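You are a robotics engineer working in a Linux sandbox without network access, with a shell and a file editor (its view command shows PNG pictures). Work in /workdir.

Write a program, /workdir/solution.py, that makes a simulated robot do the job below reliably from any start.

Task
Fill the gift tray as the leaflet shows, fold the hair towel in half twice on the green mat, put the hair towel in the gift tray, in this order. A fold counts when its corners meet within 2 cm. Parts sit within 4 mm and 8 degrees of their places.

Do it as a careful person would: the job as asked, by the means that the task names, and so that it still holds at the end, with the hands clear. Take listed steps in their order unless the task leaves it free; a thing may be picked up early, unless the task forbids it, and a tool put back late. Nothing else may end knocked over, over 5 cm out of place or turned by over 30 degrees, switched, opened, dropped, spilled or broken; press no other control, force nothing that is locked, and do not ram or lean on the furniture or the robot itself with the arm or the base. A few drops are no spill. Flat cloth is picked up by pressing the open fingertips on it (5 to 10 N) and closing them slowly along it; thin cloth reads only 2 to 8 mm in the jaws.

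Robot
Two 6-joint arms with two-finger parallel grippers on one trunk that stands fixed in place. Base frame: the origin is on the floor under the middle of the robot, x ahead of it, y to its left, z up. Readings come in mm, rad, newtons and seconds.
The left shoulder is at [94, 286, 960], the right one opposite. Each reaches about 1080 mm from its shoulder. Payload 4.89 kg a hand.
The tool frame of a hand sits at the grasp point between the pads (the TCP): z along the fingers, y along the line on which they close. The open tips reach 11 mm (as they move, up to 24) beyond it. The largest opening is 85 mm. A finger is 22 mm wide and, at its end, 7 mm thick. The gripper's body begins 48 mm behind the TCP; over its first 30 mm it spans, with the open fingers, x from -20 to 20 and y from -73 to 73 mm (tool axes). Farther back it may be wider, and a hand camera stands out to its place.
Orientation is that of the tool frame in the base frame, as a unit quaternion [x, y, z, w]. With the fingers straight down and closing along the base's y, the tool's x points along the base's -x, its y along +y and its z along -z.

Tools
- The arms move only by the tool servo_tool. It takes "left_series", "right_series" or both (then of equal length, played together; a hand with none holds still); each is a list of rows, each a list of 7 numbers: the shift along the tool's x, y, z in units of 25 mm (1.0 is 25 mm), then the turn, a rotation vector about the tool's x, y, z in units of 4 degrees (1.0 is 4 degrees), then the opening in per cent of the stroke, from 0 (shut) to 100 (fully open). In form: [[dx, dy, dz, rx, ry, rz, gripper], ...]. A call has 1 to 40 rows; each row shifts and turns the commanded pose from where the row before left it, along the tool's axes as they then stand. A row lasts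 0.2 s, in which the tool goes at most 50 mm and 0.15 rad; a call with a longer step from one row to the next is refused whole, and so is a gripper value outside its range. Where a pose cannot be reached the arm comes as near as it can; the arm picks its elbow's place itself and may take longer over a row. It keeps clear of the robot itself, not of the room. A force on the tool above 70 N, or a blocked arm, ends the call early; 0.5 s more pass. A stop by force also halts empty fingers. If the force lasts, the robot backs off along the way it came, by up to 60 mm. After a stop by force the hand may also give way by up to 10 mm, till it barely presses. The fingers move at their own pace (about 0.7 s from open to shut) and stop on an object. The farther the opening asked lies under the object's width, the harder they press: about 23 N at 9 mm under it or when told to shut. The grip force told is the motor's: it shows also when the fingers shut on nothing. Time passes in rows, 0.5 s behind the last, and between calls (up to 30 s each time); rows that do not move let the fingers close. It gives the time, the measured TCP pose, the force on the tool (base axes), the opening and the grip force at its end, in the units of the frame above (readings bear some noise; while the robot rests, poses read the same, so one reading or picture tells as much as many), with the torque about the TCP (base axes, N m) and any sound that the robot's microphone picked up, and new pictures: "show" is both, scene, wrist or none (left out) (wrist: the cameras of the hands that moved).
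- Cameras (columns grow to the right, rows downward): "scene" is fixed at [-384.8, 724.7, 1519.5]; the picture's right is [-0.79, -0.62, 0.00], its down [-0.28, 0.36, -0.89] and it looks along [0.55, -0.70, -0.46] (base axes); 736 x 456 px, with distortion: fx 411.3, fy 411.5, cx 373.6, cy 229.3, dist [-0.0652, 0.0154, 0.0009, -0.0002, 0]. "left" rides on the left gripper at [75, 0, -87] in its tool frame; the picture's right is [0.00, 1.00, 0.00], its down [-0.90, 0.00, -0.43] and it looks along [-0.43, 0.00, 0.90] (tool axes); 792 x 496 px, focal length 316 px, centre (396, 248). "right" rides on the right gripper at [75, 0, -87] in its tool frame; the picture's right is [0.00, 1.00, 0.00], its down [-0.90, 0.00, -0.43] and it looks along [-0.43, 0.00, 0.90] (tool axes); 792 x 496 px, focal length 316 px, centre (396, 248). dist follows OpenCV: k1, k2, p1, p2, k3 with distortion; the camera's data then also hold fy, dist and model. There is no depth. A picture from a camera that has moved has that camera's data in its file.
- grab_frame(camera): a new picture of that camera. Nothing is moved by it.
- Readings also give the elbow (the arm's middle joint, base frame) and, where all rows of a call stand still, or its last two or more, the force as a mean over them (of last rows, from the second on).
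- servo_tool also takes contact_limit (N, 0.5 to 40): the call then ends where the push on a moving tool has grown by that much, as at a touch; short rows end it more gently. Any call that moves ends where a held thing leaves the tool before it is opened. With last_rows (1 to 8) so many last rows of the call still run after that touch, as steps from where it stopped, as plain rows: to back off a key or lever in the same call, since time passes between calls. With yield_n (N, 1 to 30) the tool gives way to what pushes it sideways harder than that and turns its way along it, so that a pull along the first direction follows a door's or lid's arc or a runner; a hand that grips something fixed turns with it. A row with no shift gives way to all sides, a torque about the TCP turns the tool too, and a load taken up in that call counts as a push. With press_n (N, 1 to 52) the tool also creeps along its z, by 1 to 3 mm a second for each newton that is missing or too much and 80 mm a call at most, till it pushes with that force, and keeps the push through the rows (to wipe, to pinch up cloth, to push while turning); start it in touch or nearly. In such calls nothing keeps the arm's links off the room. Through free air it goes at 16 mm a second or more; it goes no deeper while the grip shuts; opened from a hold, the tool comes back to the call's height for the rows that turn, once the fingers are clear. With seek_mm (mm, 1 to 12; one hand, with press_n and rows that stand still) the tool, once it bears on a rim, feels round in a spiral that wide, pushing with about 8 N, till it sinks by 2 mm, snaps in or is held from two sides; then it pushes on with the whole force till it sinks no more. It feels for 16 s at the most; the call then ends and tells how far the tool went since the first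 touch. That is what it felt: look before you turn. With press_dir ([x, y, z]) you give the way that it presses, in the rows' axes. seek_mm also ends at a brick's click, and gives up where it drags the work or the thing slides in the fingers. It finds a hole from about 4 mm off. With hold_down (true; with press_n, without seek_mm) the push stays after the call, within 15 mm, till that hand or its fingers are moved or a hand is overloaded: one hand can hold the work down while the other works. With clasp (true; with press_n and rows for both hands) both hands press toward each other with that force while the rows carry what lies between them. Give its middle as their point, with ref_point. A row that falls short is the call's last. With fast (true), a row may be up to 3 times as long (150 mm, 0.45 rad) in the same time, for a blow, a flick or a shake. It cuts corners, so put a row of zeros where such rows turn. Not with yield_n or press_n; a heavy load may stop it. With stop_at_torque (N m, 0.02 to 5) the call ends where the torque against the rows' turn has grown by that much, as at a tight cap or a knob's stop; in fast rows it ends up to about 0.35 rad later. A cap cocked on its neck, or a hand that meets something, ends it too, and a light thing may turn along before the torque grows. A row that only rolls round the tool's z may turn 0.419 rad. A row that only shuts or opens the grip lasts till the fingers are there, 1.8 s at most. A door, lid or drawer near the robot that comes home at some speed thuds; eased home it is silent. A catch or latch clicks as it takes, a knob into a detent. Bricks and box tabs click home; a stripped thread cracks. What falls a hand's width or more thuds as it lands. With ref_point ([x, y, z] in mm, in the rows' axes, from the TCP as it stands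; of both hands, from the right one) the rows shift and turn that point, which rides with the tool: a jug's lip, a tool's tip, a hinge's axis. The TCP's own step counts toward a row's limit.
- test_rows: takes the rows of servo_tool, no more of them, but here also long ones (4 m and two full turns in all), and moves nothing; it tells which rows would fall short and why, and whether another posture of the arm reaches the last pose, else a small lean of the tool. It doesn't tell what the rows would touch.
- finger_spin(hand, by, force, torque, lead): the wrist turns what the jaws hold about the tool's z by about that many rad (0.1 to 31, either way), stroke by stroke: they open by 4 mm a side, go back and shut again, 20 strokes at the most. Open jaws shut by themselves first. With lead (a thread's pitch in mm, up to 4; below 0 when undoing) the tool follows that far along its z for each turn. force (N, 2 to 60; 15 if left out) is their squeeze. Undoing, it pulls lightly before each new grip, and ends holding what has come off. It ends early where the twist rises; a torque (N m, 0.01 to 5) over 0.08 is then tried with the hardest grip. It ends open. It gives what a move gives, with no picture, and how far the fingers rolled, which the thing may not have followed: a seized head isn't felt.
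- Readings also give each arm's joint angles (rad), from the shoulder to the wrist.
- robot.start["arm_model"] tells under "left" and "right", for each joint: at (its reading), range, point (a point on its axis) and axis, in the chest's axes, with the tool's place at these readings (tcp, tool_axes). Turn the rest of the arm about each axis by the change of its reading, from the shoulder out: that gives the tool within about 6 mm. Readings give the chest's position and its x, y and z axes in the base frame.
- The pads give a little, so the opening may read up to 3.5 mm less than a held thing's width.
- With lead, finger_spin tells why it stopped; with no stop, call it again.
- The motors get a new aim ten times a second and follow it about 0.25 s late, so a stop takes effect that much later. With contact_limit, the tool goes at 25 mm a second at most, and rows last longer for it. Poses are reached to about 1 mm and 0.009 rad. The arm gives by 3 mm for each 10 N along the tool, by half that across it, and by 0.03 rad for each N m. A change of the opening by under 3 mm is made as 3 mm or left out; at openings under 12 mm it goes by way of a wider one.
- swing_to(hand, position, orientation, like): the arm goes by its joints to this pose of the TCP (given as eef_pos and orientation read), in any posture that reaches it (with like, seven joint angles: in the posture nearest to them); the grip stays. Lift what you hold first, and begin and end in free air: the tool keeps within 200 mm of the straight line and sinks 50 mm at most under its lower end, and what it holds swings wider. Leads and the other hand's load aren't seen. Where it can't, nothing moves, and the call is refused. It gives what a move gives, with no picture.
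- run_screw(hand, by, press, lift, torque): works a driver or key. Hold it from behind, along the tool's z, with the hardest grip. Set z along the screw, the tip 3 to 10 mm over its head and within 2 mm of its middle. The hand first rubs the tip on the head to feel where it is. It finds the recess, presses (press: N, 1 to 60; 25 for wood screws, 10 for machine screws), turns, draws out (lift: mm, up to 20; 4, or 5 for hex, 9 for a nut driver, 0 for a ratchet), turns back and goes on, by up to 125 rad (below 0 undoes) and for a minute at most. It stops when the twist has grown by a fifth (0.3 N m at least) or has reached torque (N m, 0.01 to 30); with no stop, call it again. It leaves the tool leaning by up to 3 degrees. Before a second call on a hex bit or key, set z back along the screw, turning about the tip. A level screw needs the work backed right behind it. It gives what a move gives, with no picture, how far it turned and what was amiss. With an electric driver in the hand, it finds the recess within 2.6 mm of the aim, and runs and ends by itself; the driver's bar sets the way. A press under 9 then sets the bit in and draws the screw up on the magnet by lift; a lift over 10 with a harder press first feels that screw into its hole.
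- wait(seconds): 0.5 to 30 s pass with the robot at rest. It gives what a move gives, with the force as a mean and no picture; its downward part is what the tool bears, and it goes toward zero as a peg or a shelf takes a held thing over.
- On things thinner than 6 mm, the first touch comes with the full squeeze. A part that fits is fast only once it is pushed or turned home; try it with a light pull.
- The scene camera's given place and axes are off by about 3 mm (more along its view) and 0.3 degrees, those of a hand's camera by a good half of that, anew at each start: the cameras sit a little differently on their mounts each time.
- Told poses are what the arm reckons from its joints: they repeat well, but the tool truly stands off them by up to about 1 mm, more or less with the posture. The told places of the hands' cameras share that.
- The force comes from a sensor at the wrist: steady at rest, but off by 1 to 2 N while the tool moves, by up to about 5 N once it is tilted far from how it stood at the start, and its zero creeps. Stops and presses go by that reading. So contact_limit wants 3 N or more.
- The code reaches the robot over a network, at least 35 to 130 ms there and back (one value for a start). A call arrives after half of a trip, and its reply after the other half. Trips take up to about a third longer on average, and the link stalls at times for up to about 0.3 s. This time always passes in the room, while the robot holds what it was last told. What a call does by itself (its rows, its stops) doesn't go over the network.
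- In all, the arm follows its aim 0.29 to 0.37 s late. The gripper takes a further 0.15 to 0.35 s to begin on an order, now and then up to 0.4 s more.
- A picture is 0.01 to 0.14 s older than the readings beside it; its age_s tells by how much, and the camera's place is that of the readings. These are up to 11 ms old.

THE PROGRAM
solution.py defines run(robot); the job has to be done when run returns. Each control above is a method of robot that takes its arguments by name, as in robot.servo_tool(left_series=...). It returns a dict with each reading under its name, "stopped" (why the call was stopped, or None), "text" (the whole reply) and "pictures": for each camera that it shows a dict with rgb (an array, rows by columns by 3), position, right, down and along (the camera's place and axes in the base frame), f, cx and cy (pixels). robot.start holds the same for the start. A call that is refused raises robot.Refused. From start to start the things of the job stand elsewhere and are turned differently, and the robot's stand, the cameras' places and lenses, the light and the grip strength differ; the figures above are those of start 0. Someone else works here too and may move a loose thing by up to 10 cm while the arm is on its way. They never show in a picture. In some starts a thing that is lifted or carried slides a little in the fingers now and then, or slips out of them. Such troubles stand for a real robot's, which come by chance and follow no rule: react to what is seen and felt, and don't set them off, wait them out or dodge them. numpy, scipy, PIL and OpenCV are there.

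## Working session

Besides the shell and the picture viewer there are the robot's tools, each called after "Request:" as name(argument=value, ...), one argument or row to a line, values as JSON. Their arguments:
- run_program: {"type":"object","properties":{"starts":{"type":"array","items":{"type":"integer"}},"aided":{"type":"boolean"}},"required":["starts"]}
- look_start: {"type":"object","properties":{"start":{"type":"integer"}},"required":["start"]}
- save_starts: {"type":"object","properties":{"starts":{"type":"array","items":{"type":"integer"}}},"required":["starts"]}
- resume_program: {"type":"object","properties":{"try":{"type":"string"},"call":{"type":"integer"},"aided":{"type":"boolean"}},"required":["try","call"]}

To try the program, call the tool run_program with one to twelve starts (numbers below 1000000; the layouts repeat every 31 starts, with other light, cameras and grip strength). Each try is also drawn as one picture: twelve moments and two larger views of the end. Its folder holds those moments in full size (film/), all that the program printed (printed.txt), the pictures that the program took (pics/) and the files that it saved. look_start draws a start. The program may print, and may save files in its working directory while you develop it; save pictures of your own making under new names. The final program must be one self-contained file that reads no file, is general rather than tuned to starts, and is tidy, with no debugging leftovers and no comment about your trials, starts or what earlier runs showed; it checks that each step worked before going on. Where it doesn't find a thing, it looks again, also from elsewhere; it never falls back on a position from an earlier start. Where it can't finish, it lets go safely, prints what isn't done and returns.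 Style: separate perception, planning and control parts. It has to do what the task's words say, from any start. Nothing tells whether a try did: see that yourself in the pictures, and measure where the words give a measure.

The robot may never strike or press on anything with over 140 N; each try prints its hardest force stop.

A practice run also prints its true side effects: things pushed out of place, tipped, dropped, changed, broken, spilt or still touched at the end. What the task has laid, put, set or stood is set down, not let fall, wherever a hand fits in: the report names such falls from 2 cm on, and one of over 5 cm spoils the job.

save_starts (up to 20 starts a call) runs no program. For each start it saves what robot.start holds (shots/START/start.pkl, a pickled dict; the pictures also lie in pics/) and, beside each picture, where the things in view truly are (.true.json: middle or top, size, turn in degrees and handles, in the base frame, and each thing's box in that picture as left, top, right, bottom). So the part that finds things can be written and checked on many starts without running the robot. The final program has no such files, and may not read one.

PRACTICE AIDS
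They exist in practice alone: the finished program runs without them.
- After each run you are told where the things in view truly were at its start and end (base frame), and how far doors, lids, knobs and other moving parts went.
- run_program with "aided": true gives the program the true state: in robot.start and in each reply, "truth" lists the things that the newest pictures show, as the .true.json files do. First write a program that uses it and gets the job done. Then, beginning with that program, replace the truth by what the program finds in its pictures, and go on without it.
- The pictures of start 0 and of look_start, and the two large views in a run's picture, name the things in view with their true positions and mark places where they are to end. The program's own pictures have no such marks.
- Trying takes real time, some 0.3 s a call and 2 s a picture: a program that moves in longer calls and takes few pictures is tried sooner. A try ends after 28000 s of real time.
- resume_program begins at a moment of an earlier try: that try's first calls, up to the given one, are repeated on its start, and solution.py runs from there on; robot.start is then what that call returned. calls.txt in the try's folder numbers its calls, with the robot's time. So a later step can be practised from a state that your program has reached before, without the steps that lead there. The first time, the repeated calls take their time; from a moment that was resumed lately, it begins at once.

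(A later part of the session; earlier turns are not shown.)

Request:
run_program(
  starts=[835,902,903,904,906,907,908,911,913,916,919,927],
  aided=true,
)

```text
start 835: the program ran to its end; ended at 838 s after 352 calls; force stops 0; side effects: none; picture: runs/056_start835/film.png
truly, at the start (base frame, mm): mini shampoo middle [631.0, 353.0, 782.0], turned -150.0 degrees; mini conditioner middle [627.0, 290.0, 782.0], turned -92.0 degrees; mini shower gel middle [634.0, 220.0, 782.0], turned 81.0 degrees; wrapped soap middle [623.0, 154.0, 760.0], turned 173.0 degrees; hair towel middle [794.0, -205.0, 764.0], its own corners [[784.0, -218.0, 745.0], [879.0, -323.0, 747.0], [900.0, -117.0, 745.0], [714.0, -59.0, 746.0]], 34% lying open; green mat top [775.0, -155.0, 742.0], turned -90.0 degrees; gift tray top [864.0, 235.0, 745.0], turned 180.0 degrees; gift tray middle [830.0, 235.0, 757.0], turned 180.0 degrees
truly, at the end (base frame, mm): mini shampoo middle [734.0, 333.0, 787.0], turned 80.0 degrees; mini conditioner middle [734.0, 274.0, 787.0], turned -92.0 degrees; mini shower gel middle [734.0, 216.0, 787.0], turned 81.0 degrees; wrapped soap middle [734.0, 145.0, 765.0], turned 180.0 degrees; hair towel middle [865.0, 248.0, 757.0], its own corners [[929.0, 139.0, 761.0], [930.0, 155.0, 765.0], [923.0, 154.0, 748.0], [925.0, 142.0, 755.0]], 27% lying open; green mat top [775.0, -155.0, 742.0], turned -90.0 degrees; gift tray top [865.0, 235.0, 745.0], turned -180.0 degrees; red mailer left front ear middle [656.0, -628.0, 741.0], turned to -0.0 degrees (shut 90.0, open 0.0); red mailer left inner wall middle [733.0, -561.0, 741.0], turned to -0.0 degrees (shut 90.0, open 0.0); red mailer left wall top middle [733.0,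 -590.0, 741.0], turned to -0.0 degrees (shut 90.0, open 0.0)
truly, parts that move: red mailer left front ear turns from 90 (shut) to 0 (open) degrees: -0 at the start, -0 to -0 on the way, -0 at the end; red mailer left inner wall turns from 90 (shut) to 0 (open) degrees: -0 at the start, -0 to -0 on the way, -0 at the end; red mailer left wall top turns from 90 (shut) to 0 (open) degrees: -0 at the start, -0 to -0 on the way, -0 at the end; red mailer left outer wall turns from 90 (shut) to 0 (open) degrees: -0 at the start, -0 to -0 on the way, -0 at the end; red mailer left back ear turns from 90 (shut) to 0 (open) degrees: 0 at the start, 0 to 0 on the way, 0 at the end; red mailer left lid wing turns from 90 (shut) to 0 (open) degrees: 0 at the start, 0 to 0 on the way, 0 at the end; red mailer lid turns from 90 (shut) to 0 (open) degrees: -0 at the start, -0 to -0 on the way, -0 at the end; red mailer back wall turns from 90 (shut) to 0 (open) degrees: -0 at the start, -0 to -0 on the way, -0 at the end
Trying again: the shampoo slipped from the fingers
 fallen 0.66 90 [-12.0, 100.0] near 24 ([2, 0, 0], 90)
 [l lean 0>0 free 20]Trying again: the shampoo is not in the jaws
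 fallen 0.66 90 [-12.0, 100.0] near 24 ([2, 0, -1], 92)
 [l lean 0>2 free 19]Trying again: the shampoo is not in the jaws
 fallen 0.67 90 [-12.0, 99.0] near 25 ([2, 0, 0], 87)
 [l lean 24>63 free 20] 0 [54.0, -27.0] near 1 ([0, 0, 0], 0)
 sham [1.2, -0.3] cond [0.5, -0.5] show [0.5, 0.1] soap [1.5, 0.4]t240 a0.35  
  open-1 [(3,27),(1,31)] [8.7, 6.1];  half 183 [8.1, 2.9];t293 a0.56  
  open+1 [(2,34),(1,62)] [7.2, 10.7];  half 177 [4.1, 9.6];t342 a0.85  
  open-1 [(3,30),(1,16)] [6.7, 11.3];  half 191 [4.1, 10.4];t389 a0.63  
 STOP step:1717>open_out:1805>take:1762>pinch:1384 stopped in row 9 (left hand): the held thing left the tool; the comman {'l': ([689, 43, 770], [-1.0, -0.0, 2.0]), 'r': ([869, -68, 770], [0.0, 0.0, 0.0])}
  MISS l 1.7 [1.7];  MISS l 0.0 [];  MISS r 0.0 [6.4];nip  open+1 [(3,31),(2,32)] [6.1, 4.1];  half 106 [6.4, 3.5];t471 a0.64  
  open+1 [(0,159),(2,32)] [7.2, 4.3];  half 147 [6.7, 4.3];t519 a0.58  
  MISS l 0.0 [];  MISS l 0.0 [];nip  open-1 [(1,104),(2,31)] [6.4, 6.7];  half 185 [5.5, 5.2];t600 a0.75  
  open-1 [(1,88),(3,30)] [8.7, 4.3];  half 190 [6.7, 4.9];t644 a0.56  
nip  open+1 [(1,11),(3,24)] [4.3, 3.5];  half 174 [4.1, 3.2];t694 a0.99 (6,14,695,-1707) [271,267,421,404] [[1,3],[-5,1],[2,-8],[1,0]]
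 F1 (28,-26,0,(1.0,8,8,0),(1.0,8,8,0))  f1 [7.2, 4.1];t732 a0.53 (5,13,600,-931) [145,140,418,425] [[-12,12],[-5,4],[-5,0],[-4,-9]]
 e0,0#0 e7,0#1  f2 ['r', 0, 0, 0, 0] [8.7]; w0.0 w0.1 w0.1 w0.1 w1.1 pulled 20t787 a0.28 (6,5,-549,0) [151,145,208,219] S16 [[-17,15],[-9,7],[-7,3],[-9,12]]
 e0,8#2 tow l0,0,35  spine l [8.1];t822 a0.27 (12,8,-378,0) [158,138,206,202] S16 [[-18,-1],[-16,-13],[-12,-16],[-11,0]]
 e0,12#3Done.

start 902: the program ran to its end; ended at 421 s after 185 calls; force stops 0; side effects: none; picture: runs/056_start902/film.png
truly, at the start (base frame, mm): mini shampoo middle [336.0, 19.0, 782.0], turned -123.0 degrees; mini conditioner middle [392.0, 36.0, 782.0], turned -1.0 degrees; mini shower gel middle [477.0, 52.0, 782.0], turned 20.0 degrees; wrapped soap middle [572.0, 35.0, 760.0], turned -25.0 degrees; hair towel middle [873.0, 176.0, 766.0], its own corners [[882.0, 167.0, 745.0], [936.0, 310.0, 752.0], [815.0, 239.0, 781.0], [762.0, 43.0, 745.0]], 30% lying open; gift tray top [465.0, 264.0, 745.0], turned -90.0 degrees; gift leaflet middle [732.0, 515.0, 873.0], turned 11.0 degrees; gift tray middle [465.0, 230.0, 757.0], turned -90.0 degrees
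truly, at the end (base frame, mm): mini shampoo middle [367.0, 130.0, 787.0], turned -123.0 degrees; mini conditioner middle [426.0, 130.0, 787.0], turned -1.0 degrees; mini shower gel middle [484.0, 130.0, 787.0], turned 11.0 degrees; wrapped soap middle [557.0, 130.0, 765.0], turned -90.0 degrees; hair towel middle [452.0, 248.0, 757.0], its own corners [[550.0, 305.0, 748.0], [566.0, 302.0, 755.0], [553.0, 304.0, 760.0], [550.0, 304.0, 766.0]], 26% lying open; green mat top [855.0, 175.0, 742.0], turned 0.0 degrees; gift tray top [466.0, 263.0, 745.0], turned -90.0 degrees; gift leaflet middle [732.0, 515.0, 873.0], turned 11.0 degrees; gift tray middle [466.0, 229.0, 757.0], turned -90.0 degrees
truly, parts that move: red mailer left inner wall turns from 90 (shut) to 0 (open) degrees: -0 at the start, -0 to -0 on the way, -0 at the end; red mailer left back ear turns from 90 (shut) to 0 (open) degrees: 0 at the start, 0 to 0 on the way, 0 at the end; red mailer left lid wing turns from 90 (shut) to 0 (open) degrees: 0 at the start, 0 to 0 on the way, 0 at the end; red mailer left outer wall turns from 90 (shut) to 0 (open) degrees: -0 at the start, -0 to -0 on the way, -0 at the end; red mailer left front ear turns from 90 (shut) to 0 (open) degrees: -0 at the start, -0 to -0 on the way, -0 at the end; red mailer back wall turns from 90 (shut) to 0 (open) degrees: -0 at the start, -0 to -0 on the way, -0 at the end; red mailer left wall top turns from 90 (shut) to 0 (open) degrees: -0 at the start, -0 to -0 on the way, -0 at the end; red mailer lid turns from 90 (shut) to 0 (open) degrees: -0 at the start, -0 to -0 on the way, -0 at the end
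 sham [-0.2, -0.2] cond [-0.5, 0.2] show [-0.2, -0.2] EARLY soap 15.4 [-1.  0.  1.] NoneTrying again: the soap does not go into its place
 fallen 0.77 0 [-193.0, -108.0] near 4 ([2, 1, 2], 0)
 soap [-2.4, -2.3]t175 a0.29  
  open-1 [(1,37),(3,33)] [4.9, 5.7];  half 192 [4.2, 5.7];t229 a0.59  
  open+1 [(0,34),(3,40)] [4.2, 6.5];  half 160 [4.2, 4.2];t278 a0.96 (4,16,563,-1616) [264,270,404,395] [[-1,-8],[2,0],[3,6],[0,5]]
 F1 (81,31,89,(0.8,-8,-32,180),(1.0,24,8,0))  f1 [5.7, 5.3];t332 a0.51 (7,13,-321,450) [141,136,414,425] [[-4,10],[-3,1],[-3,5],[0,-6]]
 e0,0#0 e9,0#1  f2 ['l', 0, 0, 24, 0] [8.7]; w6.3 pulled 0t367 a0.26 (8,6,583,0) [139,143,205,218] S9 [[-3,14],[-1,5],[-2,6],[-2,14]]
 e0,6#2 tow r16,0,35  spine r [8.0];t407 a0.26 (9,6,-71,0) [142,139,206,219] S16 [[-5,17],[-7,1],[-6,14],[-6,17]]
 e0,12#3Done.

start 903: the program ran to its end; ended at 444 s after 187 calls; force stops 0; side effects: none; picture: runs/056_start903/film.png
truly, at the start (base frame, mm): mini shampoo middle [682.0, 402.0, 782.0], turned -88.0 degrees; mini conditioner middle [671.0, 353.0, 782.0], turned -94.0 degrees; mini shower gel middle [681.0, 245.0, 782.0], turned 113.0 degrees; wrapped soap middle [677.0, 161.0, 760.0], turned 7.0 degrees; hair towel middle [836.0, -169.0, 763.0], its own corners [[842.0, -165.0, 745.0], [967.0, -215.0, 746.0], [857.0, -20.0, 745.0], [692.0, -77.0, 745.0]], 31% lying open; green mat top [825.0, -105.0, 742.0], turned -90.0 degrees; gift tray top [914.0, 285.0, 745.0], turned 180.0 degrees; gift tray middle [880.0, 285.0, 757.0], turned 180.0 degrees
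truly, at the end (base frame, mm): mini shampoo middle [783.0, 382.0, 787.0], turned -88.0 degrees; mini conditioner middle [782.0, 324.0, 787.0], turned -94.0 degrees; mini shower gel middle [783.0, 267.0, 787.0], turned 113.0 degrees; wrapped soap middle [783.0, 195.0, 765.0], turned 0.0 degrees; hair towel middle [925.0, 298.0, 757.0], its own corners [[997.0, 212.0, 748.0], [997.0, 196.0, 757.0], [997.0, 207.0, 760.0], [996.0, 210.0, 766.0]], 27% lying open; green mat top [825.0, -105.0, 742.0], turned -90.0 degrees; gift tray top [914.0, 285.0, 745.0], turned 180.0 degrees; red mailer left front ear middle [706.0, -578.0, 741.0], turned to -0.0 degrees (shut 90.0, open 0.0)
truly, parts that move: red mailer left front ear turns from 90 (shut) to 0 (open) degrees: -0 at the start, -0 to -0 on the way, -0 at the end; red mailer left inner wall turns from 90 (shut) to 0 (open) degrees: -0 at the start, -0 to -0 on the way, -0 at the end; red mailer left wall top turns from 90 (shut) to 0 (open) degrees: -0 at the start, -0 to -0 on the way, -0 at the end; red mailer left outer wall turns from 90 (shut) to 0 (open) degrees: -0 at the start, -0 to -0 on the way, -0 at the end; red mailer left back ear turns from 90 (shut) to 0 (open) degrees: 0 at the start, 0 to 0 on the way, 0 at the end; red mailer left lid wing turns from 90 (shut) to 0 (open) degrees: 0 at the start, 0 to 0 on the way, 0 at the end; red mailer front wall turns from 90 (shut) to 0 (open) degrees: 0 at the start, 0 to 0 on the way, 0 at the end; red mailer lid turns from 90 (shut) to 0 (open) degrees: -0 at the start, -0 to -0 on the way, -0 at the end
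 sham [0.5, -0.5] cond [-0.5, -0.2] show [0.7, 0.5] soap [0.2, 0.6]t121 a0.32  
  open-1 [(3,32),(1,25)] [4.8, 6.0];  half 193 [4.8, 3.7];t175 a0.59  
  open+1 [(2,36),(1,21)] [6.0, 7.6];  half 156 [4.4, 6.9];t220 a0.94  
  open-1 [(3,34),(0,19)] [4.8, 9.7];  half 169 [4.8, 8.7];t263 a0.92 (5,20,-491,1646) [242,277,397,412] [[18,4],[-2,2],[-1,2],[4,2]]
  open+1 [(2,37),(1,28)] [6.4, 6.0];  half 168 [4.4, 4.4];t311 a0.99 (3,7,-594,1783) [275,276,411,395] [[-1,-1],[-3,-4],[-1,4],[1,3]]
 F1 (-51,-26,0,(1.0,8,8,0),(1.0,8,8,0))  f1 [4.4, 4.4];t344 a0.52 (7,6,-293,789) [142,138,423,420] [[-8,12],[-4,-1],[-8,2],[-2,-7]]
 e0,0#0 e8,0#1  f2 ['r', 0, 0, 0, 0] [10.8]; w0.2 w2.2 pulled 7t388 a0.27 (9,8,519,0) [142,146,209,216] S15 [[-5,15],[-1,4],[-12,2],[-9,11]]
 e0,6#2 tow l0,10,35  spine l [8.7];t427 a0.28 (7,6,165,0) [148,144,203,223] S16 [[-10,19],[-11,3],[-11,14],[-11,17]]
 e0,8#3Done.

start 904: the program ran to its end; ended at 720 s after 296 calls; force stops 0; side effects: none; picture: runs/056_start904/film.png
truly, at the start (base frame, mm): mini shampoo middle [683.0, 524.0, 782.0], turned 173.0 degrees; mini conditioner middle [700.0, 468.0, 782.0], turned -31.0 degrees; mini shower gel middle [664.0, 380.0, 782.0], turned 32.0 degrees; wrapped soap middle [685.0, 305.0, 760.0], turned 170.0 degrees; hair towel middle [816.0, -5.0, 765.0], its own corners [[794.0, -12.0, 745.0], [906.0, -113.0, 746.0], [900.0, 16.0, 763.0], [745.0, 146.0, 745.0]], 30% lying open; green mat top [825.0, -5.0, 742.0], turned -90.0 degrees; gift tray top [914.0, 385.0, 745.0], turned 180.0 degrees; gift tray middle [880.0, 385.0, 757.0], turned 180.0 degrees
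truly, at the end (base frame, mm): mini shampoo middle [782.0, 482.0, 787.0], turned 173.0 degrees; mini conditioner middle [781.0, 424.0, 787.0], turned -33.0 degrees; mini shower gel middle [782.0, 367.0, 787.0], turned 33.0 degrees; wrapped soap middle [782.0, 294.0, 765.0], turned -180.0 degrees; hair towel middle [927.0, 396.0, 757.0], its own corners [[1002.0, 306.0, 759.0], [1002.0, 312.0, 765.0], [993.0, 304.0, 748.0], [998.0, 294.0, 751.0]], 27% lying open; green mat top [825.0, -5.0, 742.0], turned -90.0 degrees; gift tray top [914.0, 385.0, 745.0], turned 180.0 degrees; red mailer left front ear middle [706.0, -478.0, 741.0], turned to -0.0 degrees (shut 90.0, open 0.0); red mailer front wall middle [705.0, -585.0, 741.0], turned to 0.0 degrees (shut 90.0, open 0.0)
truly, parts that move: red mailer left front ear turns from 90 (shut) to 0 (open) degrees: -0 at the start, -0 to -0 on the way, -0 at the end; red mailer front wall turns from 90 (shut) to 0 (open) degrees: 0 at the start, 0 to 0 on the way, 0 at the end; red mailer left inner wall turns from 90 (shut) to 0 (open) degrees: -0 at the start, -0 to -0 on the way, -0 at the end; red mailer left outer wall turns from 90 (shut) to 0 (open) degrees: -0 at the start, -0 to -0 on the way, -0 at the end; red mailer left back ear turns from 90 (shut) to 0 (open) degrees: 0 at the start, 0 to 0 on the way, 0 at the end; red mailer left wall top turns from 90 (shut) to 0 (open) degrees: -0 at the start, -0 to -0 on the way, -0 at the end; red mailer left lid wing turns from 90 (shut) to 0 (open) degrees: 0 at the start, 0 to 0 on the way, 0 at the end; red mailer lid turns from 90 (shut) to 0 (open) degrees: -0 at the start, -0 to -0 on the way, -0 at the end
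 sham [-0.9, -0.5]Trying again: the conditioner slipped from the fingers
 0 [-98.0, 40.0] near 2 ([-1, 1, 0], 0)
 cond [-0.9, 0.2] show [-0.5, 0.2] soap [0.0, -1.0]t155 a0.30 (17,42,-44,46) 
  open+1 [(3,32),(1,31)] [4.4, 5.2];  half 190 [4.4, 4.4];t205 a0.56  
  open-1 [(3,34),(0,33)] [8.1, 4.4];  half 167 [7.2, 4.4];t250 a0.97 (8,19,-629,1558) [273,234,400,406] [[-1,3],[-1,4],[-2,11],[-7,0]]
  open+1 [(2,33),(1,31)] [4.4, 7.2];  half 167 [4.0, 4.0];t296 a1.02 (5,11,-597,1759) [277,279,421,399] [[0,2],[-3,0],[-6,3],[0,-2]]
 F1 (-73,1,0,(1.0,8,8,0),(1.0,8,8,0))  f1 [4.0, 4.0];t337 a0.53 (5,13,-345,676) [144,139,421,424] [[-11,9],[-4,3],[-6,-2],[-4,-8]]
 e0,0#0 e6,0#1  f2 ['l', 0, 0, 34, 0] [8.5]; w1.8 pulled 4t374 a0.28 (8,5,304,0) [147,146,209,217] S14 [[-13,10],[-6,4],[-11,3],[-7,16]]
 e0,10#2 tow l0,10,35  spine l [8.5];t409 a0.28 (13,7,23,0) [159,141,206,217] S25 [[-19,6],[-15,-1],[-13,6],[-7,23]]
 e0,17#3 REJECT  fetch [3.6];t444 a0.42 (6,21,312,-742) [114,136,412,389] [[-60,-8],[-98,-12],[-74,-10],[-1,-4]]
  open-1 [(1,52),(2,23)] [9.6, 10.4];  half 168 [9.2, 10.0];t487 a0.42 (6,21,270,-441) [117,133,420,387] [[-38,-12],[-99,-20],[-69,-8],[-1,-5]]
 STOP step:1717>open_out:1805>take:1762>pinch:1384 stopped in row 8 (left hand): the held thing left the tool; the comman {'l': ([783, 163, 772], [0.0, -0.0, 2.0]), 'r': ([764, -163, 775], [-0.0, -0.0, 2.0])}
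  MISS l 4.8 [4.8];nip  open+1 [(0,32),(3,46)] [4.4, 4.4];  half 174 [4.4, 4.0];t538 a0.95  
  open-1 [(1,31),(2,23)] [4.0, 7.5];  half 167 [4.0, 3.6];t580 a1.00 (3,12,619,-1786) [275,273,400,420] [[-1,3],[-2,2],[-2,0],[1,1]]
 F1 (-63,0,0,(1.0,8,8,0),(1.0,8,8,0))  f1 [4.0, 4.0];t623 a0.53 (5,15,583,-915) [140,139,420,428] [[-2,7],[-13,14],[-4,-1],[-3,-7]]
 e0,0#4 e7,0#5  f2 ['l', 0, 0, 34, 0] [8.8]; w2.4 pulled 3t668 a0.27 (8,4,-478,0) [145,147,207,217] S12 [[-17,11],[-7,5],[-8,3],[-8,13]]
 e0,8#6 tow l0,10,35  spine l [8.8];t704 a0.27 (12,10,-438,0) [154,140,195,213] S18 [[-20,10],[-15,-1],[-10,11],[-10,17]]
 e0,14#7Done.

start 906: the program ran to its end; ended at 432 s after 182 calls; force stops 0; side effects: none; picture: runs/056_start906/film.png
truly, at the start (base frame, mm): mini shampoo middle [641.0, 371.0, 782.0], turned 15.0 degrees; mini conditioner middle [663.0, 248.0, 782.0], turned -16.0 degrees; mini shower gel middle [609.0, 265.0, 782.0], turned 96.0 degrees; wrapped soap middle [654.0, 171.0, 760.0], turned -172.0 degrees; hair towel middle [796.0, -159.0, 763.0], its own corners [[783.0, -176.0, 745.0], [933.0, -222.0, 747.0], [820.0, -27.0, 745.0], [663.0, -72.0, 745.0]], 34% lying open; green mat top [775.0, -105.0, 742.0], turned -90.0 degrees; gift tray top [864.0, 285.0, 745.0], turned 180.0 degrees; gift tray middle [830.0, 285.0, 757.0], turned 180.0 degrees
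truly, at the end (base frame, mm): mini shampoo middle [733.0, 383.0, 787.0], turned 15.0 degrees; mini conditioner middle [732.0, 324.0, 787.0], turned -15.0 degrees; mini shower gel middle [732.0, 267.0, 787.0], turned 97.0 degrees; wrapped soap middle [732.0, 195.0, 765.0], turned -180.0 degrees; hair towel middle [864.0, 303.0, 757.0], its own corners [[932.0, 214.0, 748.0], [935.0, 205.0, 753.0], [934.0, 207.0, 759.0], [935.0, 214.0, 765.0]], 26% lying open; green mat top [775.0, -105.0, 742.0], turned -90.0 degrees; gift tray top [864.0, 285.0, 745.0], turned 180.0 degrees; red mailer left front ear middle [656.0, -578.0, 741.0], turned to -0.0 degrees (shut 90.0, open 0.0); red mailer left inner wall middle [733.0, -511.0, 741.0], turned to -0.0 degrees (shut 90.0, open 0.0); red mailer left outer wall middle [733.0, -570.0, 741.0], turned to -0.0 degrees (shut 90.0, open 0.0); red mailer front wall middle [655.0, -685.0, 741.0], turned to 0.0 degrees (shut 90.0, open 0.0)
truly, parts that move: red mailer left front ear turns from 90 (shut) to 0 (open) degrees: -0 at the start, -0 to -0 on the way, -0 at the end; red mailer left inner wall turns from 90 (shut) to 0 (open) degrees: -0 at the start, -0 to -0 on the way, -0 at the end; red mailer left wall top turns from 90 (shut) to 0 (open) degrees: -0 at the start, -0 to -0 on the way, -0 at the end; red mailer left outer wall turns from 90 (shut) to 0 (open) degrees: -0 at the start, -0 to -0 on the way, -0 at the end; red mailer front wall turns from 90 (shut) to 0 (open) degrees: 0 at the start, 0 to 0 on the way, 0 at the end; red mailer left back ear turns from 90 (shut) to 0 (open) degrees: 0 at the start, 0 to 0 on the way, 0 at the end; red mailer left lid wing turns from 90 (shut) to 0 (open) degrees: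 0 at the start, 0 to 0 on the way, 0 at the end; red mailer lid turns from 90 (shut) to 0 (open) degrees: -0 at the start, -0 to -0 on the way, -0 at the end
 STOCK show None sham [0.2, -0.3] cond [-0.5, -0.3] show [0.2, 0.2] soap [-0.2, 1.1]t128 a0.35  
  MISS r 0.0 [6.5];  open-1 [(3,33),(1,30)] [5.9, 3.2];  half 190 [4.9, 2.7];t197 a0.57  
  open+1 [(2,31),(1,70)] [6.5, 8.4];  half 172 [6.5, 7.6];t246 a0.82  
  open-1 [(3,33),(0,28)] [6.8, 7.6];  half 167 [5.9, 4.3];t296 a1.00 (5,10,-681,1837) [274,273,402,418] [[-1,-1],[-1,2],[-4,-1],[1,0]]
 F1 (13,-26,0,(1.0,8,8,0),(1.0,8,8,0))  f1 [5.9, 5.1];t342 a0.53 (6,13,-346,769) [143,139,420,426] [[-11,10],[-3,5],[-7,1],[-5,-8]]
 e0,0#0 e6,0#1  f2 ['r', 0, 0, 0, 0] [8.9]; w1.6 pulled 4t381 a0.28 (11,6,521,0) [143,147,207,219] S9 [[-12,10],[-4,5],[-8,4],[-7,12]]
 e0,6#2 tow l0,0,35  spine l [8.1];t416 a0.27 (8,7,383,0) [152,141,209,214] S9 [[-11,8],[-8,-1],[-9,1],[-8,8]]
 e0,4#3Done.

start 907: the program ran to its end; ended at 389 s after 169 calls; force stops 0; side effects: none; picture: runs/056_start907/film.png
truly, at the start (base frame, mm): mini shampoo middle [627.0, 491.0, 782.0], turned 58.0 degrees; mini conditioner middle [642.0, 435.0, 782.0], turned -89.0 degrees; mini shower gel middle [639.0, 373.0, 782.0], turned 26.0 degrees; wrapped soap middle [631.0, 275.0, 760.0], turned 180.0 degrees; hair towel middle [748.0, -106.0, 763.0], its own corners [[747.0, -111.0, 745.0], [853.0, -209.0, 749.0], [841.0, -1.0, 745.0], [638.0, 42.0, 745.0]], 35% lying open; green mat top [775.0, -5.0, 742.0], turned -90.0 degrees; gift tray top [864.0, 385.0, 745.0], turned 180.0 degrees; gift tray middle [830.0, 385.0, 757.0], turned 180.0 degrees
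truly, at the end (base frame, mm): mini shampoo middle [732.0, 482.0, 787.0], turned 57.0 degrees; mini conditioner middle [731.0, 425.0, 787.0], turned -89.0 degrees; mini shower gel middle [732.0, 366.0, 787.0], turned 32.0 degrees; wrapped soap middle [731.0, 294.0, 765.0], turned 180.0 degrees; hair towel middle [867.0, 400.0, 757.0], its own corners [[928.0, 306.0, 748.0], [927.0, 301.0, 754.0], [933.0, 291.0, 760.0], [934.0, 306.0, 766.0]], 26% lying open; green mat top [775.0, -5.0, 742.0], turned -90.0 degrees; gift tray top [864.0, 385.0, 745.0], turned 180.0 degrees; red mailer left front ear middle [656.0, -478.0, 741.0], turned to -0.0 degrees (shut 90.0, open 0.0); red mailer front wall middle [655.0, -585.0, 741.0], turned to 0.0 degrees (shut 90.0, open 0.0); red mailer left outer wall middle [733.0, -470.0, 741.0], turned to -0.0 degrees (shut 90.0, open 0.0); red mailer left wall top middle [733.0, -440.0, 741.0], turned to -0.0 degrees (shut 90.0, open 0.0); red mailer left inner wall middle [733.0, -411.0, 741.0], turned to -0.0 degrees (shut 90.0, open 0.0); red mailer middle [733.0, -585.0, 741.0], turned -90.0 degrees; red mailer right front ear middle [656.0, -693.0, 741.0], turned to -0.0 degrees (shut 90.0, open 0.0)
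truly, parts that move: red mailer left front ear turns from 90 (shut) to 0 (open) degrees: -0 at the start, -0 to -0 on the way, -0 at the end; red mailer front wall turns from 90 (shut) to 0 (open) degrees: 0 at the start, 0 to 0 on the way, 0 at the end; red mailer left outer wall turns from 90 (shut) to 0 (open) degrees: -0 at the start, -0 to -0 on the way, -0 at the end; red mailer left wall top turns from 90 (shut) to 0 (open) degrees: -0 at the start, -0 to -0 on the way, -0 at the end; red mailer left inner wall turns from 90 (shut) to 0 (open) degrees: -0 at the start, -0 to -0 on the way, -0 at the end; red mailer right front ear turns from 90 (shut) to 0 (open) degrees: -0 at the start, -0 to -0 on the way, -0 at the end; red mailer left back ear turns from 90 (shut) to 0 (open) degrees: 0 at the start, 0 to 0 on the way, 0 at the end; red mailer left lid wing turns from 90 (shut) to 0 (open) degrees: 0 at the start, 0 to 0 on the way, 0 at the end
 sham [-0.5, -0.2] cond [-1.5, 1.1] show [-0.2, -0.2] soap [-2.3, -1.5]t130 a0.36  
  open+1 [(3,31),(1,35)] [6.5, 11.2];  half 193 [4.3, 9.3];t180 a0.50  
  open-1 [(3,31),(0,31)] [7.8, 7.8];  half 167 [6.8, 6.5];t230 a1.01 (3,11,-739,1846) [277,271,404,423] [[1,1],[-3,3],[1,-4],[4,0]]
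 F1 (9,-27,0,(1.0,8,8,0),(1.0,8,8,0))  f1 [6.5, 6.8];t276 a0.53 (6,15,-368,861) [145,140,414,430] [[-9,13],[-5,6],[-5,-2],[-2,-9]]
 e0,0#0 e6,0#1  f2 ['r', 12, 12, 0, 0] [9.6]; w0.1 w0.1 w0.1 w0.3 w0.4 w1.0 w1.5 pulled 28t335 a0.29 (7,7,562,0) [150,148,211,227] S21 [[-16,23],[-12,18],[-6,4],[-10,17]]
 e0,14#2 tow l0,0,35  spine l [8.7];t372 a0.28 (9,5,339,0) [151,140,205,227] S16 [[-13,21],[-14,16],[-8,6],[-7,21]]
 e0,12#3Done.

start 908: the program ran to its end; ended at 575 s after 236 calls; force stops 0; side effects: none; picture: runs/056_start908/film.png
truly, at the start (base frame, mm): mini shampoo middle [624.0, 458.0, 782.0], turned 112.0 degrees; mini conditioner middle [636.0, 375.0, 782.0], turned 97.0 degrees; mini shower gel middle [652.0, 308.0, 782.0], turned -173.0 degrees; wrapped soap middle [624.0, 241.0, 760.0], turned 2.0 degrees; hair towel middle [753.0, -51.0, 764.0], its own corners [[742.0, -62.0, 745.0], [849.0, -164.0, 747.0], [834.0, 73.0, 745.0], [660.0, 89.0, 745.0]], 33% lying open; green mat top [775.0, -55.0, 742.0], turned -90.0 degrees; gift tray top [864.0, 335.0, 745.0], turned 180.0 degrees; gift tray middle [830.0, 335.0, 757.0], turned 180.0 degrees
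truly, at the end (base frame, mm): mini shampoo middle [731.0, 432.0, 787.0], turned 112.0 degrees; mini conditioner middle [731.0, 375.0, 787.0], turned 97.0 degrees; mini shower gel middle [731.0, 316.0, 787.0], turned -172.0 degrees; wrapped soap middle [731.0, 244.0, 765.0], turned 1.0 degrees; hair towel middle [867.0, 349.0, 756.0], its own corners [[930.0, 260.0, 748.0], [936.0, 249.0, 754.0], [934.0, 245.0, 760.0], [938.0, 262.0, 765.0]], 28% lying open; green mat top [775.0, -55.0, 742.0], turned -90.0 degrees; gift tray top [864.0, 335.0, 745.0], turned 180.0 degrees; red mailer left front ear middle [656.0, -528.0, 741.0], turned to -0.0 degrees (shut 90.0, open 0.0); red mailer front wall middle [655.0, -635.0, 741.0], turned to 0.0 degrees (shut 90.0, open 0.0); red mailer left inner wall middle [733.0, -461.0, 741.0], turned to -0.0 degrees (shut 90.0, open 0.0); red mailer left wall top middle [733.0, -490.0, 741.0], turned to -0.0 degrees (shut 90.0, open 0.0); red mailer left outer wall middle [733.0, -520.0, 741.0], turned to -0.0 degrees (shut 90.0, open 0.0)
truly, parts that move: red mailer left front ear turns from 90 (shut) to 0 (open) degrees: -0 at the start, -0 to -0 on the way, -0 at the end; red mailer front wall turns from 90 (shut) to 0 (open) degrees: 0 at the start, 0 to 0 on the way, 0 at the end; red mailer left inner wall turns from 90 (shut) to 0 (open) degrees: -0 at the start, -0 to -0 on the way, -0 at the end; red mailer left wall top turns from 90 (shut) to 0 (open) degrees: -0 at the start, -0 to -0 on the way, -0 at the end; red mailer left outer wall turns from 90 (shut) to 0 (open) degrees: -0 at the start, -0 to -0 on the way, -0 at the end; red mailer left back ear turns from 90 (shut) to 0 (open) degrees: 0 at the start,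 0 to 0 on the way, 0 at the end; red mailer left lid wing turns from 90 (shut) to 0 (open) degrees: 0 at the start, 0 to 0 on the way, 0 at the end; red mailer lid turns from 90 (shut) to 0 (open) degrees: -0 at the start, -0 to -0 on the way, -0 at the end
 sham [-1.2, -0.5] cond [-0.9, 0.5] show [-0.9, -0.2] soap [-2.1, -1.3]t117 a0.34  
  open-1 [(3,31),(1,31)] [5.2, 4.0];  half 183 [4.8, 3.1];t162 a0.56  
  open+1 [(2,32),(1,21)] [6.3, 10.5];  half 142 [4.4, 8.4];t208 a0.60  
nip  open-1 [(3,33),(0,17)] [4.4, 4.8];  half 173 [4.4, 3.1];t250 a0.60  
  open+1 [(3,35),(0,32)] [8.0, 6.3];  half 159 [8.0, 4.4];t294 a0.53  
  MISS r 0.0 [7.1];nip  open-1 [(3,34),(1,30)] [6.7, 3.6];  half 174 [6.3, 3.1];t354 a0.60  
  open+1 [(2,32),(1,31)] [6.1, 8.0];  half 163 [4.4, 6.7];t398 a0.91 (4,16,-238,1670) [223,280,405,382] [[6,-11],[-30,3],[-2,1],[0,1]]
  open-1 [(3,33),(0,30)] [6.3, 6.7];  half 166 [4.4, 4.4];t441 a0.99 (3,12,-741,1748) [274,270,397,419] [[1,4],[-1,3],[1,1],[0,0]]
 F1 (-40,2,0,(1.0,8,8,0),(1.0,8,8,0))  f1 [4.4, 4.0];t476 a0.52 (5,15,-376,778) [144,138,419,426] [[-11,15],[-4,6],[-5,2],[-2,-7]]
 e0,0#0 e8,0#1  f2 ['r', 0, 0, 0, 0] [10.7]; w0.0 w0.5 w1.6 pulled 12t522 a0.27 (12,11,519,0) [144,145,209,222] S16 [[-13,21],[-4,12],[-11,5],[-7,18]]
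 e0,8#2 tow l0,0,35  spine l [14.5];t558 a0.28 (11,8,466,0) [150,140,211,224] S17 [[-16,17],[-10,5],[-12,2],[-8,18]]
 e0,12#3Done.

start 911: the program ran to its end; ended at 821 s after 339 calls; force stops 0; side effects: none; picture: runs/056_start911/film.png
truly, at the start (base frame, mm): mini shampoo middle [705.0, 499.0, 782.0], turned -69.0 degrees; mini conditioner middle [710.0, 390.0, 782.0], turned -80.0 degrees; mini shower gel middle [679.0, 323.0, 782.0], turned -113.0 degrees; wrapped soap middle [671.0, 247.0, 760.0], turned -171.0 degrees; hair towel middle [844.0, -89.0, 763.0], its own corners [[835.0, -90.0, 745.0], [939.0, -189.0, 748.0], [944.0, -9.0, 745.0], [753.0, 67.0, 745.0]], 32% lying open; green mat top [825.0, -55.0, 742.0], turned -90.0 degrees; gift tray top [914.0, 335.0, 745.0], turned 180.0 degrees
truly, at the end (base frame, mm): mini shampoo middle [782.0, 432.0, 787.0], turned -69.0 degrees; mini conditioner middle [781.0, 374.0, 787.0], turned -79.0 degrees; mini shower gel middle [782.0, 316.0, 787.0], turned -113.0 degrees; wrapped soap middle [782.0, 244.0, 765.0], turned -180.0 degrees; hair towel middle [931.0, 348.0, 756.0], its own corners [[1007.0, 262.0, 761.0], [1008.0, 251.0, 754.0], [1000.0, 253.0, 751.0], [992.0, 257.0, 748.0]], 27% lying open; green mat top [825.0, -55.0, 742.0], turned -90.0 degrees; red mailer left front ear middle [706.0, -528.0, 741.0], turned to -0.0 degrees (shut 90.0, open 0.0); red mailer front wall middle [705.0, -635.0, 741.0], turned to 0.0 degrees (shut 90.0, open 0.0)
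truly, parts that move: red mailer left front ear turns from 90 (shut) to 0 (open) degrees: -0 at the start, -0 to -0 on the way, -0 at the end; red mailer front wall turns from 90 (shut) to 0 (open) degrees: 0 at the start, 0 to 0 on the way, 0 at the end; red mailer left inner wall turns from 90 (shut) to 0 (open) degrees: -0 at the start, -0 to -0 on the way, -0 at the end; red mailer left outer wall turns from 90 (shut) to 0 (open) degrees: -0 at the start, -0 to -0 on the way, -0 at the end; red mailer left back ear turns from 90 (shut) to 0 (open) degrees: 0 at the start, 0 to 0 on the way, 0 at the end; red mailer left wall top turns from 90 (shut) to 0 (open) degrees: -0 at the start, -0 to -0 on the way, -0 at the end; red mailer left lid wing turns from 90 (shut) to 0 (open) degrees: 0 at the start, 0 to 0 on the way, 0 at the end; red mailer back wall turns from 90 (shut) to 0 (open) degrees: -0 at the start, -0 to -0 on the way, -0 at the end
 sham [-0.2, -0.2] cond [-0.8, 0.8] show [-0.2, -0.2]Trying again: the soap is not in the jaws
 fallen 0.80 0 [-200.0, -20.0] near 4 ([-1, 0, 2], 0)
 soap [-0.4, -1.1]t143 a0.33  
  open+1 [(3,33),(1,29)] [4.0, 4.4];  half 189 [4.0, 4.4];t193 a0.54  
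  open-1 [(3,24),(0,32)] [6.8, 6.1];  half 167 [6.5, 4.0];t243 a0.97 (4,17,-699,1738) [273,261,399,412] [[0,0],[-1,2],[-2,5],[0,-5]]
 F1 (-72,-28,0,(1.0,8,8,0),(1.0,8,8,0))  f1 [4.0, 3.6];t278 a0.52 (5,16,-371,633) [141,139,417,426] [[-9,10],[-1,5],[-1,-7],[-6,0]]
 e0,0#0 e8,0#1  f2 ['r', 0, 0, 0, 0] [8.4]; w0.1 w1.8 pulled 8t320 a0.27 (10,8,479,0) [146,145,206,219] S11 [[-14,13],[-7,9],[-7,5],[-10,14]]
 e0,8#2 tow l0,10,35  spine l [8.7];t356 a0.28 (12,8,-34,0) [155,138,208,221] S16 [[-17,17],[-15,5],[-13,14],[-13,21]]
  MISS l 0.4 [];  fetch [8.0];t407 a0.26 (20,35,160,47) 
  open+1 [(0,117),(3,25)] [13.1, 8.4];  half 82 [12.3, 8.4];t450 a0.30 (16,33,119,27) 
  MISS l 0.0 [];  MISS l 2.5 [2.5];  MISS r 2.5 [4.8, 2.5]; STOP step:1717>open_out:1805>take:1762>pinch:1384 stopped in row 8 (right hand): the held thing left the tool; the comma {'l': ([937, 52, 786], [2.0, 1.0, 3.0]), 'r': ([827, -24, 773], [-1.0, 0.0, 2.0])}
  MISS r 6.1 [4.8, 6.1];nip  open-1 [(0,151),(1,31)] [4.8, 7.6];  half 96 [3.2, 6.5];Trying again: the towel slipped from the fingers
t560 a0.49  
  open+1 [(1,73),(3,30)] [6.1, 3.2];  half 193 [4.4, 3.2];t606 a0.48  
 STOP step:1717>open_out:1805>take:1762>pinch:1384 stopped in row 8 (left hand): the held thing left the tool; the comman {'l': ([779, 65, 771], [0.0, -0.0, 3.0]), 'r': ([892, -255, 775], [-1.0, 1.0, 1.0])}
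  MISS l 6.1 [6.1];nip  open-1 [(0,31),(3,27)] [4.4, 7.6];  half 166 [4.4, 6.5];t659 a0.99 (5,13,751,-1589) [269,273,402,416] [[1,4],[-1,1],[0,-1],[2,-3]]
 F1 (-28,-27,0,(1.0,8,8,0),(1.0,8,8,0))  f1 [6.1, 6.1];t708 a0.52 (6,13,632,-961) [143,141,419,421] [[-15,8],[-4,3],[-2,-6],[-8,-1]]
 e0,0#3 e6,0#4  f2 ['r', 12, 12, 0, 0] [9.1]; w0.0 w0.0 w0.0 w0.0 w0.0 w0.1 w1.1 pulled 28t770 a0.28 (8,6,-460,0) [148,147,211,212] S21 [[-21,12],[-10,7],[-6,-4],[-6,8]]
 e0,9#5 tow l0,10,35  spine l [8.4];t806 a0.28 (7,7,-486,0) [151,144,212,209] S17 [[-26,10],[-19,5],[-11,3],[-11,14]]
 e0,9#6Done.

start 913: the program ran to its end; ended at 1043 s after 402 calls; force stops 0; side effects: none; picture: runs/056_start913/film.png
truly, at the start (base frame, mm): mini shampoo middle [626.0, 559.0, 782.0], turned 121.0 degrees; mini conditioner middle [663.0, 484.0, 782.0], turned -95.0 degrees; mini shower gel middle [636.0, 400.0, 782.0], turned -89.0 degrees; wrapped soap middle [633.0, 334.0, 760.0], turned 175.0 degrees; hair towel middle [780.0, -56.0, 764.0], its own corners [[768.0, -62.0, 745.0], [902.0, -133.0, 746.0], [844.0, 59.0, 745.0], [637.0, 51.0, 745.0]], 35% lying open; green mat top [775.0, 45.0, 742.0], turned -90.0 degrees; gift tray top [864.0, 435.0, 745.0], turned 180.0 degrees
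truly, at the end (base frame, mm): mini shampoo middle [732.0, 532.0, 787.0], turned 121.0 degrees; mini conditioner middle [732.0, 474.0, 787.0], turned -95.0 degrees; mini shower gel middle [733.0, 416.0, 787.0], turned -89.0 degrees; wrapped soap middle [732.0, 344.0, 765.0], turned 180.0 degrees; hair towel middle [864.0, 432.0, 757.0], its own corners [[926.0, 324.0, 759.0], [930.0, 340.0, 765.0], [920.0, 337.0, 748.0], [922.0, 327.0, 753.0]], 27% lying open; green mat top [775.0, 45.0, 742.0], turned -90.0 degrees; gift tray top [864.0, 435.0, 745.0], turned 180.0 degrees; red mailer left front ear middle [656.0, -428.0, 741.0], turned to -0.0 degrees (shut 90.0, open 0.0); red mailer front wall middle [655.0, -535.0, 741.0], turned to 0.0 degrees (shut 90.0, open 0.0); red mailer right front ear middle [656.0, -643.0, 741.0], turned to -0.0 degrees (shut 90.0, open 0.0); red mailer left outer wall middle [733.0, -420.0, 741.0], turned to -0.0 degrees (shut 90.0, open 0.0); red mailer left wall top middle [733.0, -390.0, 741.0], turned to -0.0 degrees (shut 90.0, open 0.0); red mailer middle [733.0, -535.0, 741.0], turned -90.0 degrees; red mailer left inner wall middle [733.0, -361.0, 741.0], turned to -0.0 degrees (shut 90.0, open 0.0)
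truly, parts that move: red mailer left front ear turns from 90 (shut) to 0 (open) degrees: -0 at the start, -0 to -0 on the way, -0 at the end; red mailer front wall turns from 90 (shut) to 0 (open) degrees: 0 at the start, 0 to 0 on the way, 0 at the end; red mailer right front ear turns from 90 (shut) to 0 (open) degrees: -0 at the start, -0 to -0 on the way, -0 at the end; red mailer left outer wall turns from 90 (shut) to 0 (open) degrees: -0 at the start, -0 to -0 on the way, -0 at the end; red mailer left wall top turns from 90 (shut) to 0 (open) degrees: -0 at the start, -0 to -0 on the way, -0 at the end; red mailer left inner wall turns from 90 (shut) to 0 (open) degrees: -0 at the start, -0 to -0 on the way, -0 at the end; red mailer left back ear turns from 90 (shut) to 0 (open) degrees: 0 at the start, 0 to 0 on the way, 0 at the end; red mailer left lid wing turns from 90 (shut) to 0 (open) degrees: 0 at the start, 0 to 0 on the way, 0 at the end
 sham [-0.8, -0.8] cond [-0.8, 0.3] show [-0.3, 0.1] soap [-0.7, -1.1]t116 a0.37  
  open+1 [(3,30),(1,39)] [6.3, 9.1];  half 187 [6.3, 8.8];t165 a0.68  
  open-1 [(3,30),(0,32)] [7.3, 7.7];  half 167 [6.3, 5.9];t212 a1.01 (4,15,-643,1775) [276,269,403,420] [[2,1],[-3,-1],[2,-4],[3,-2]]
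 F1 (-40,-24,0,(1.0,8,8,0),(1.0,8,8,0))  f1 [6.3, 3.8];t253 a0.53 (6,15,-312,780) [144,139,418,427] [[-11,9],[-4,3],[-4,-3],[-2,-10]]
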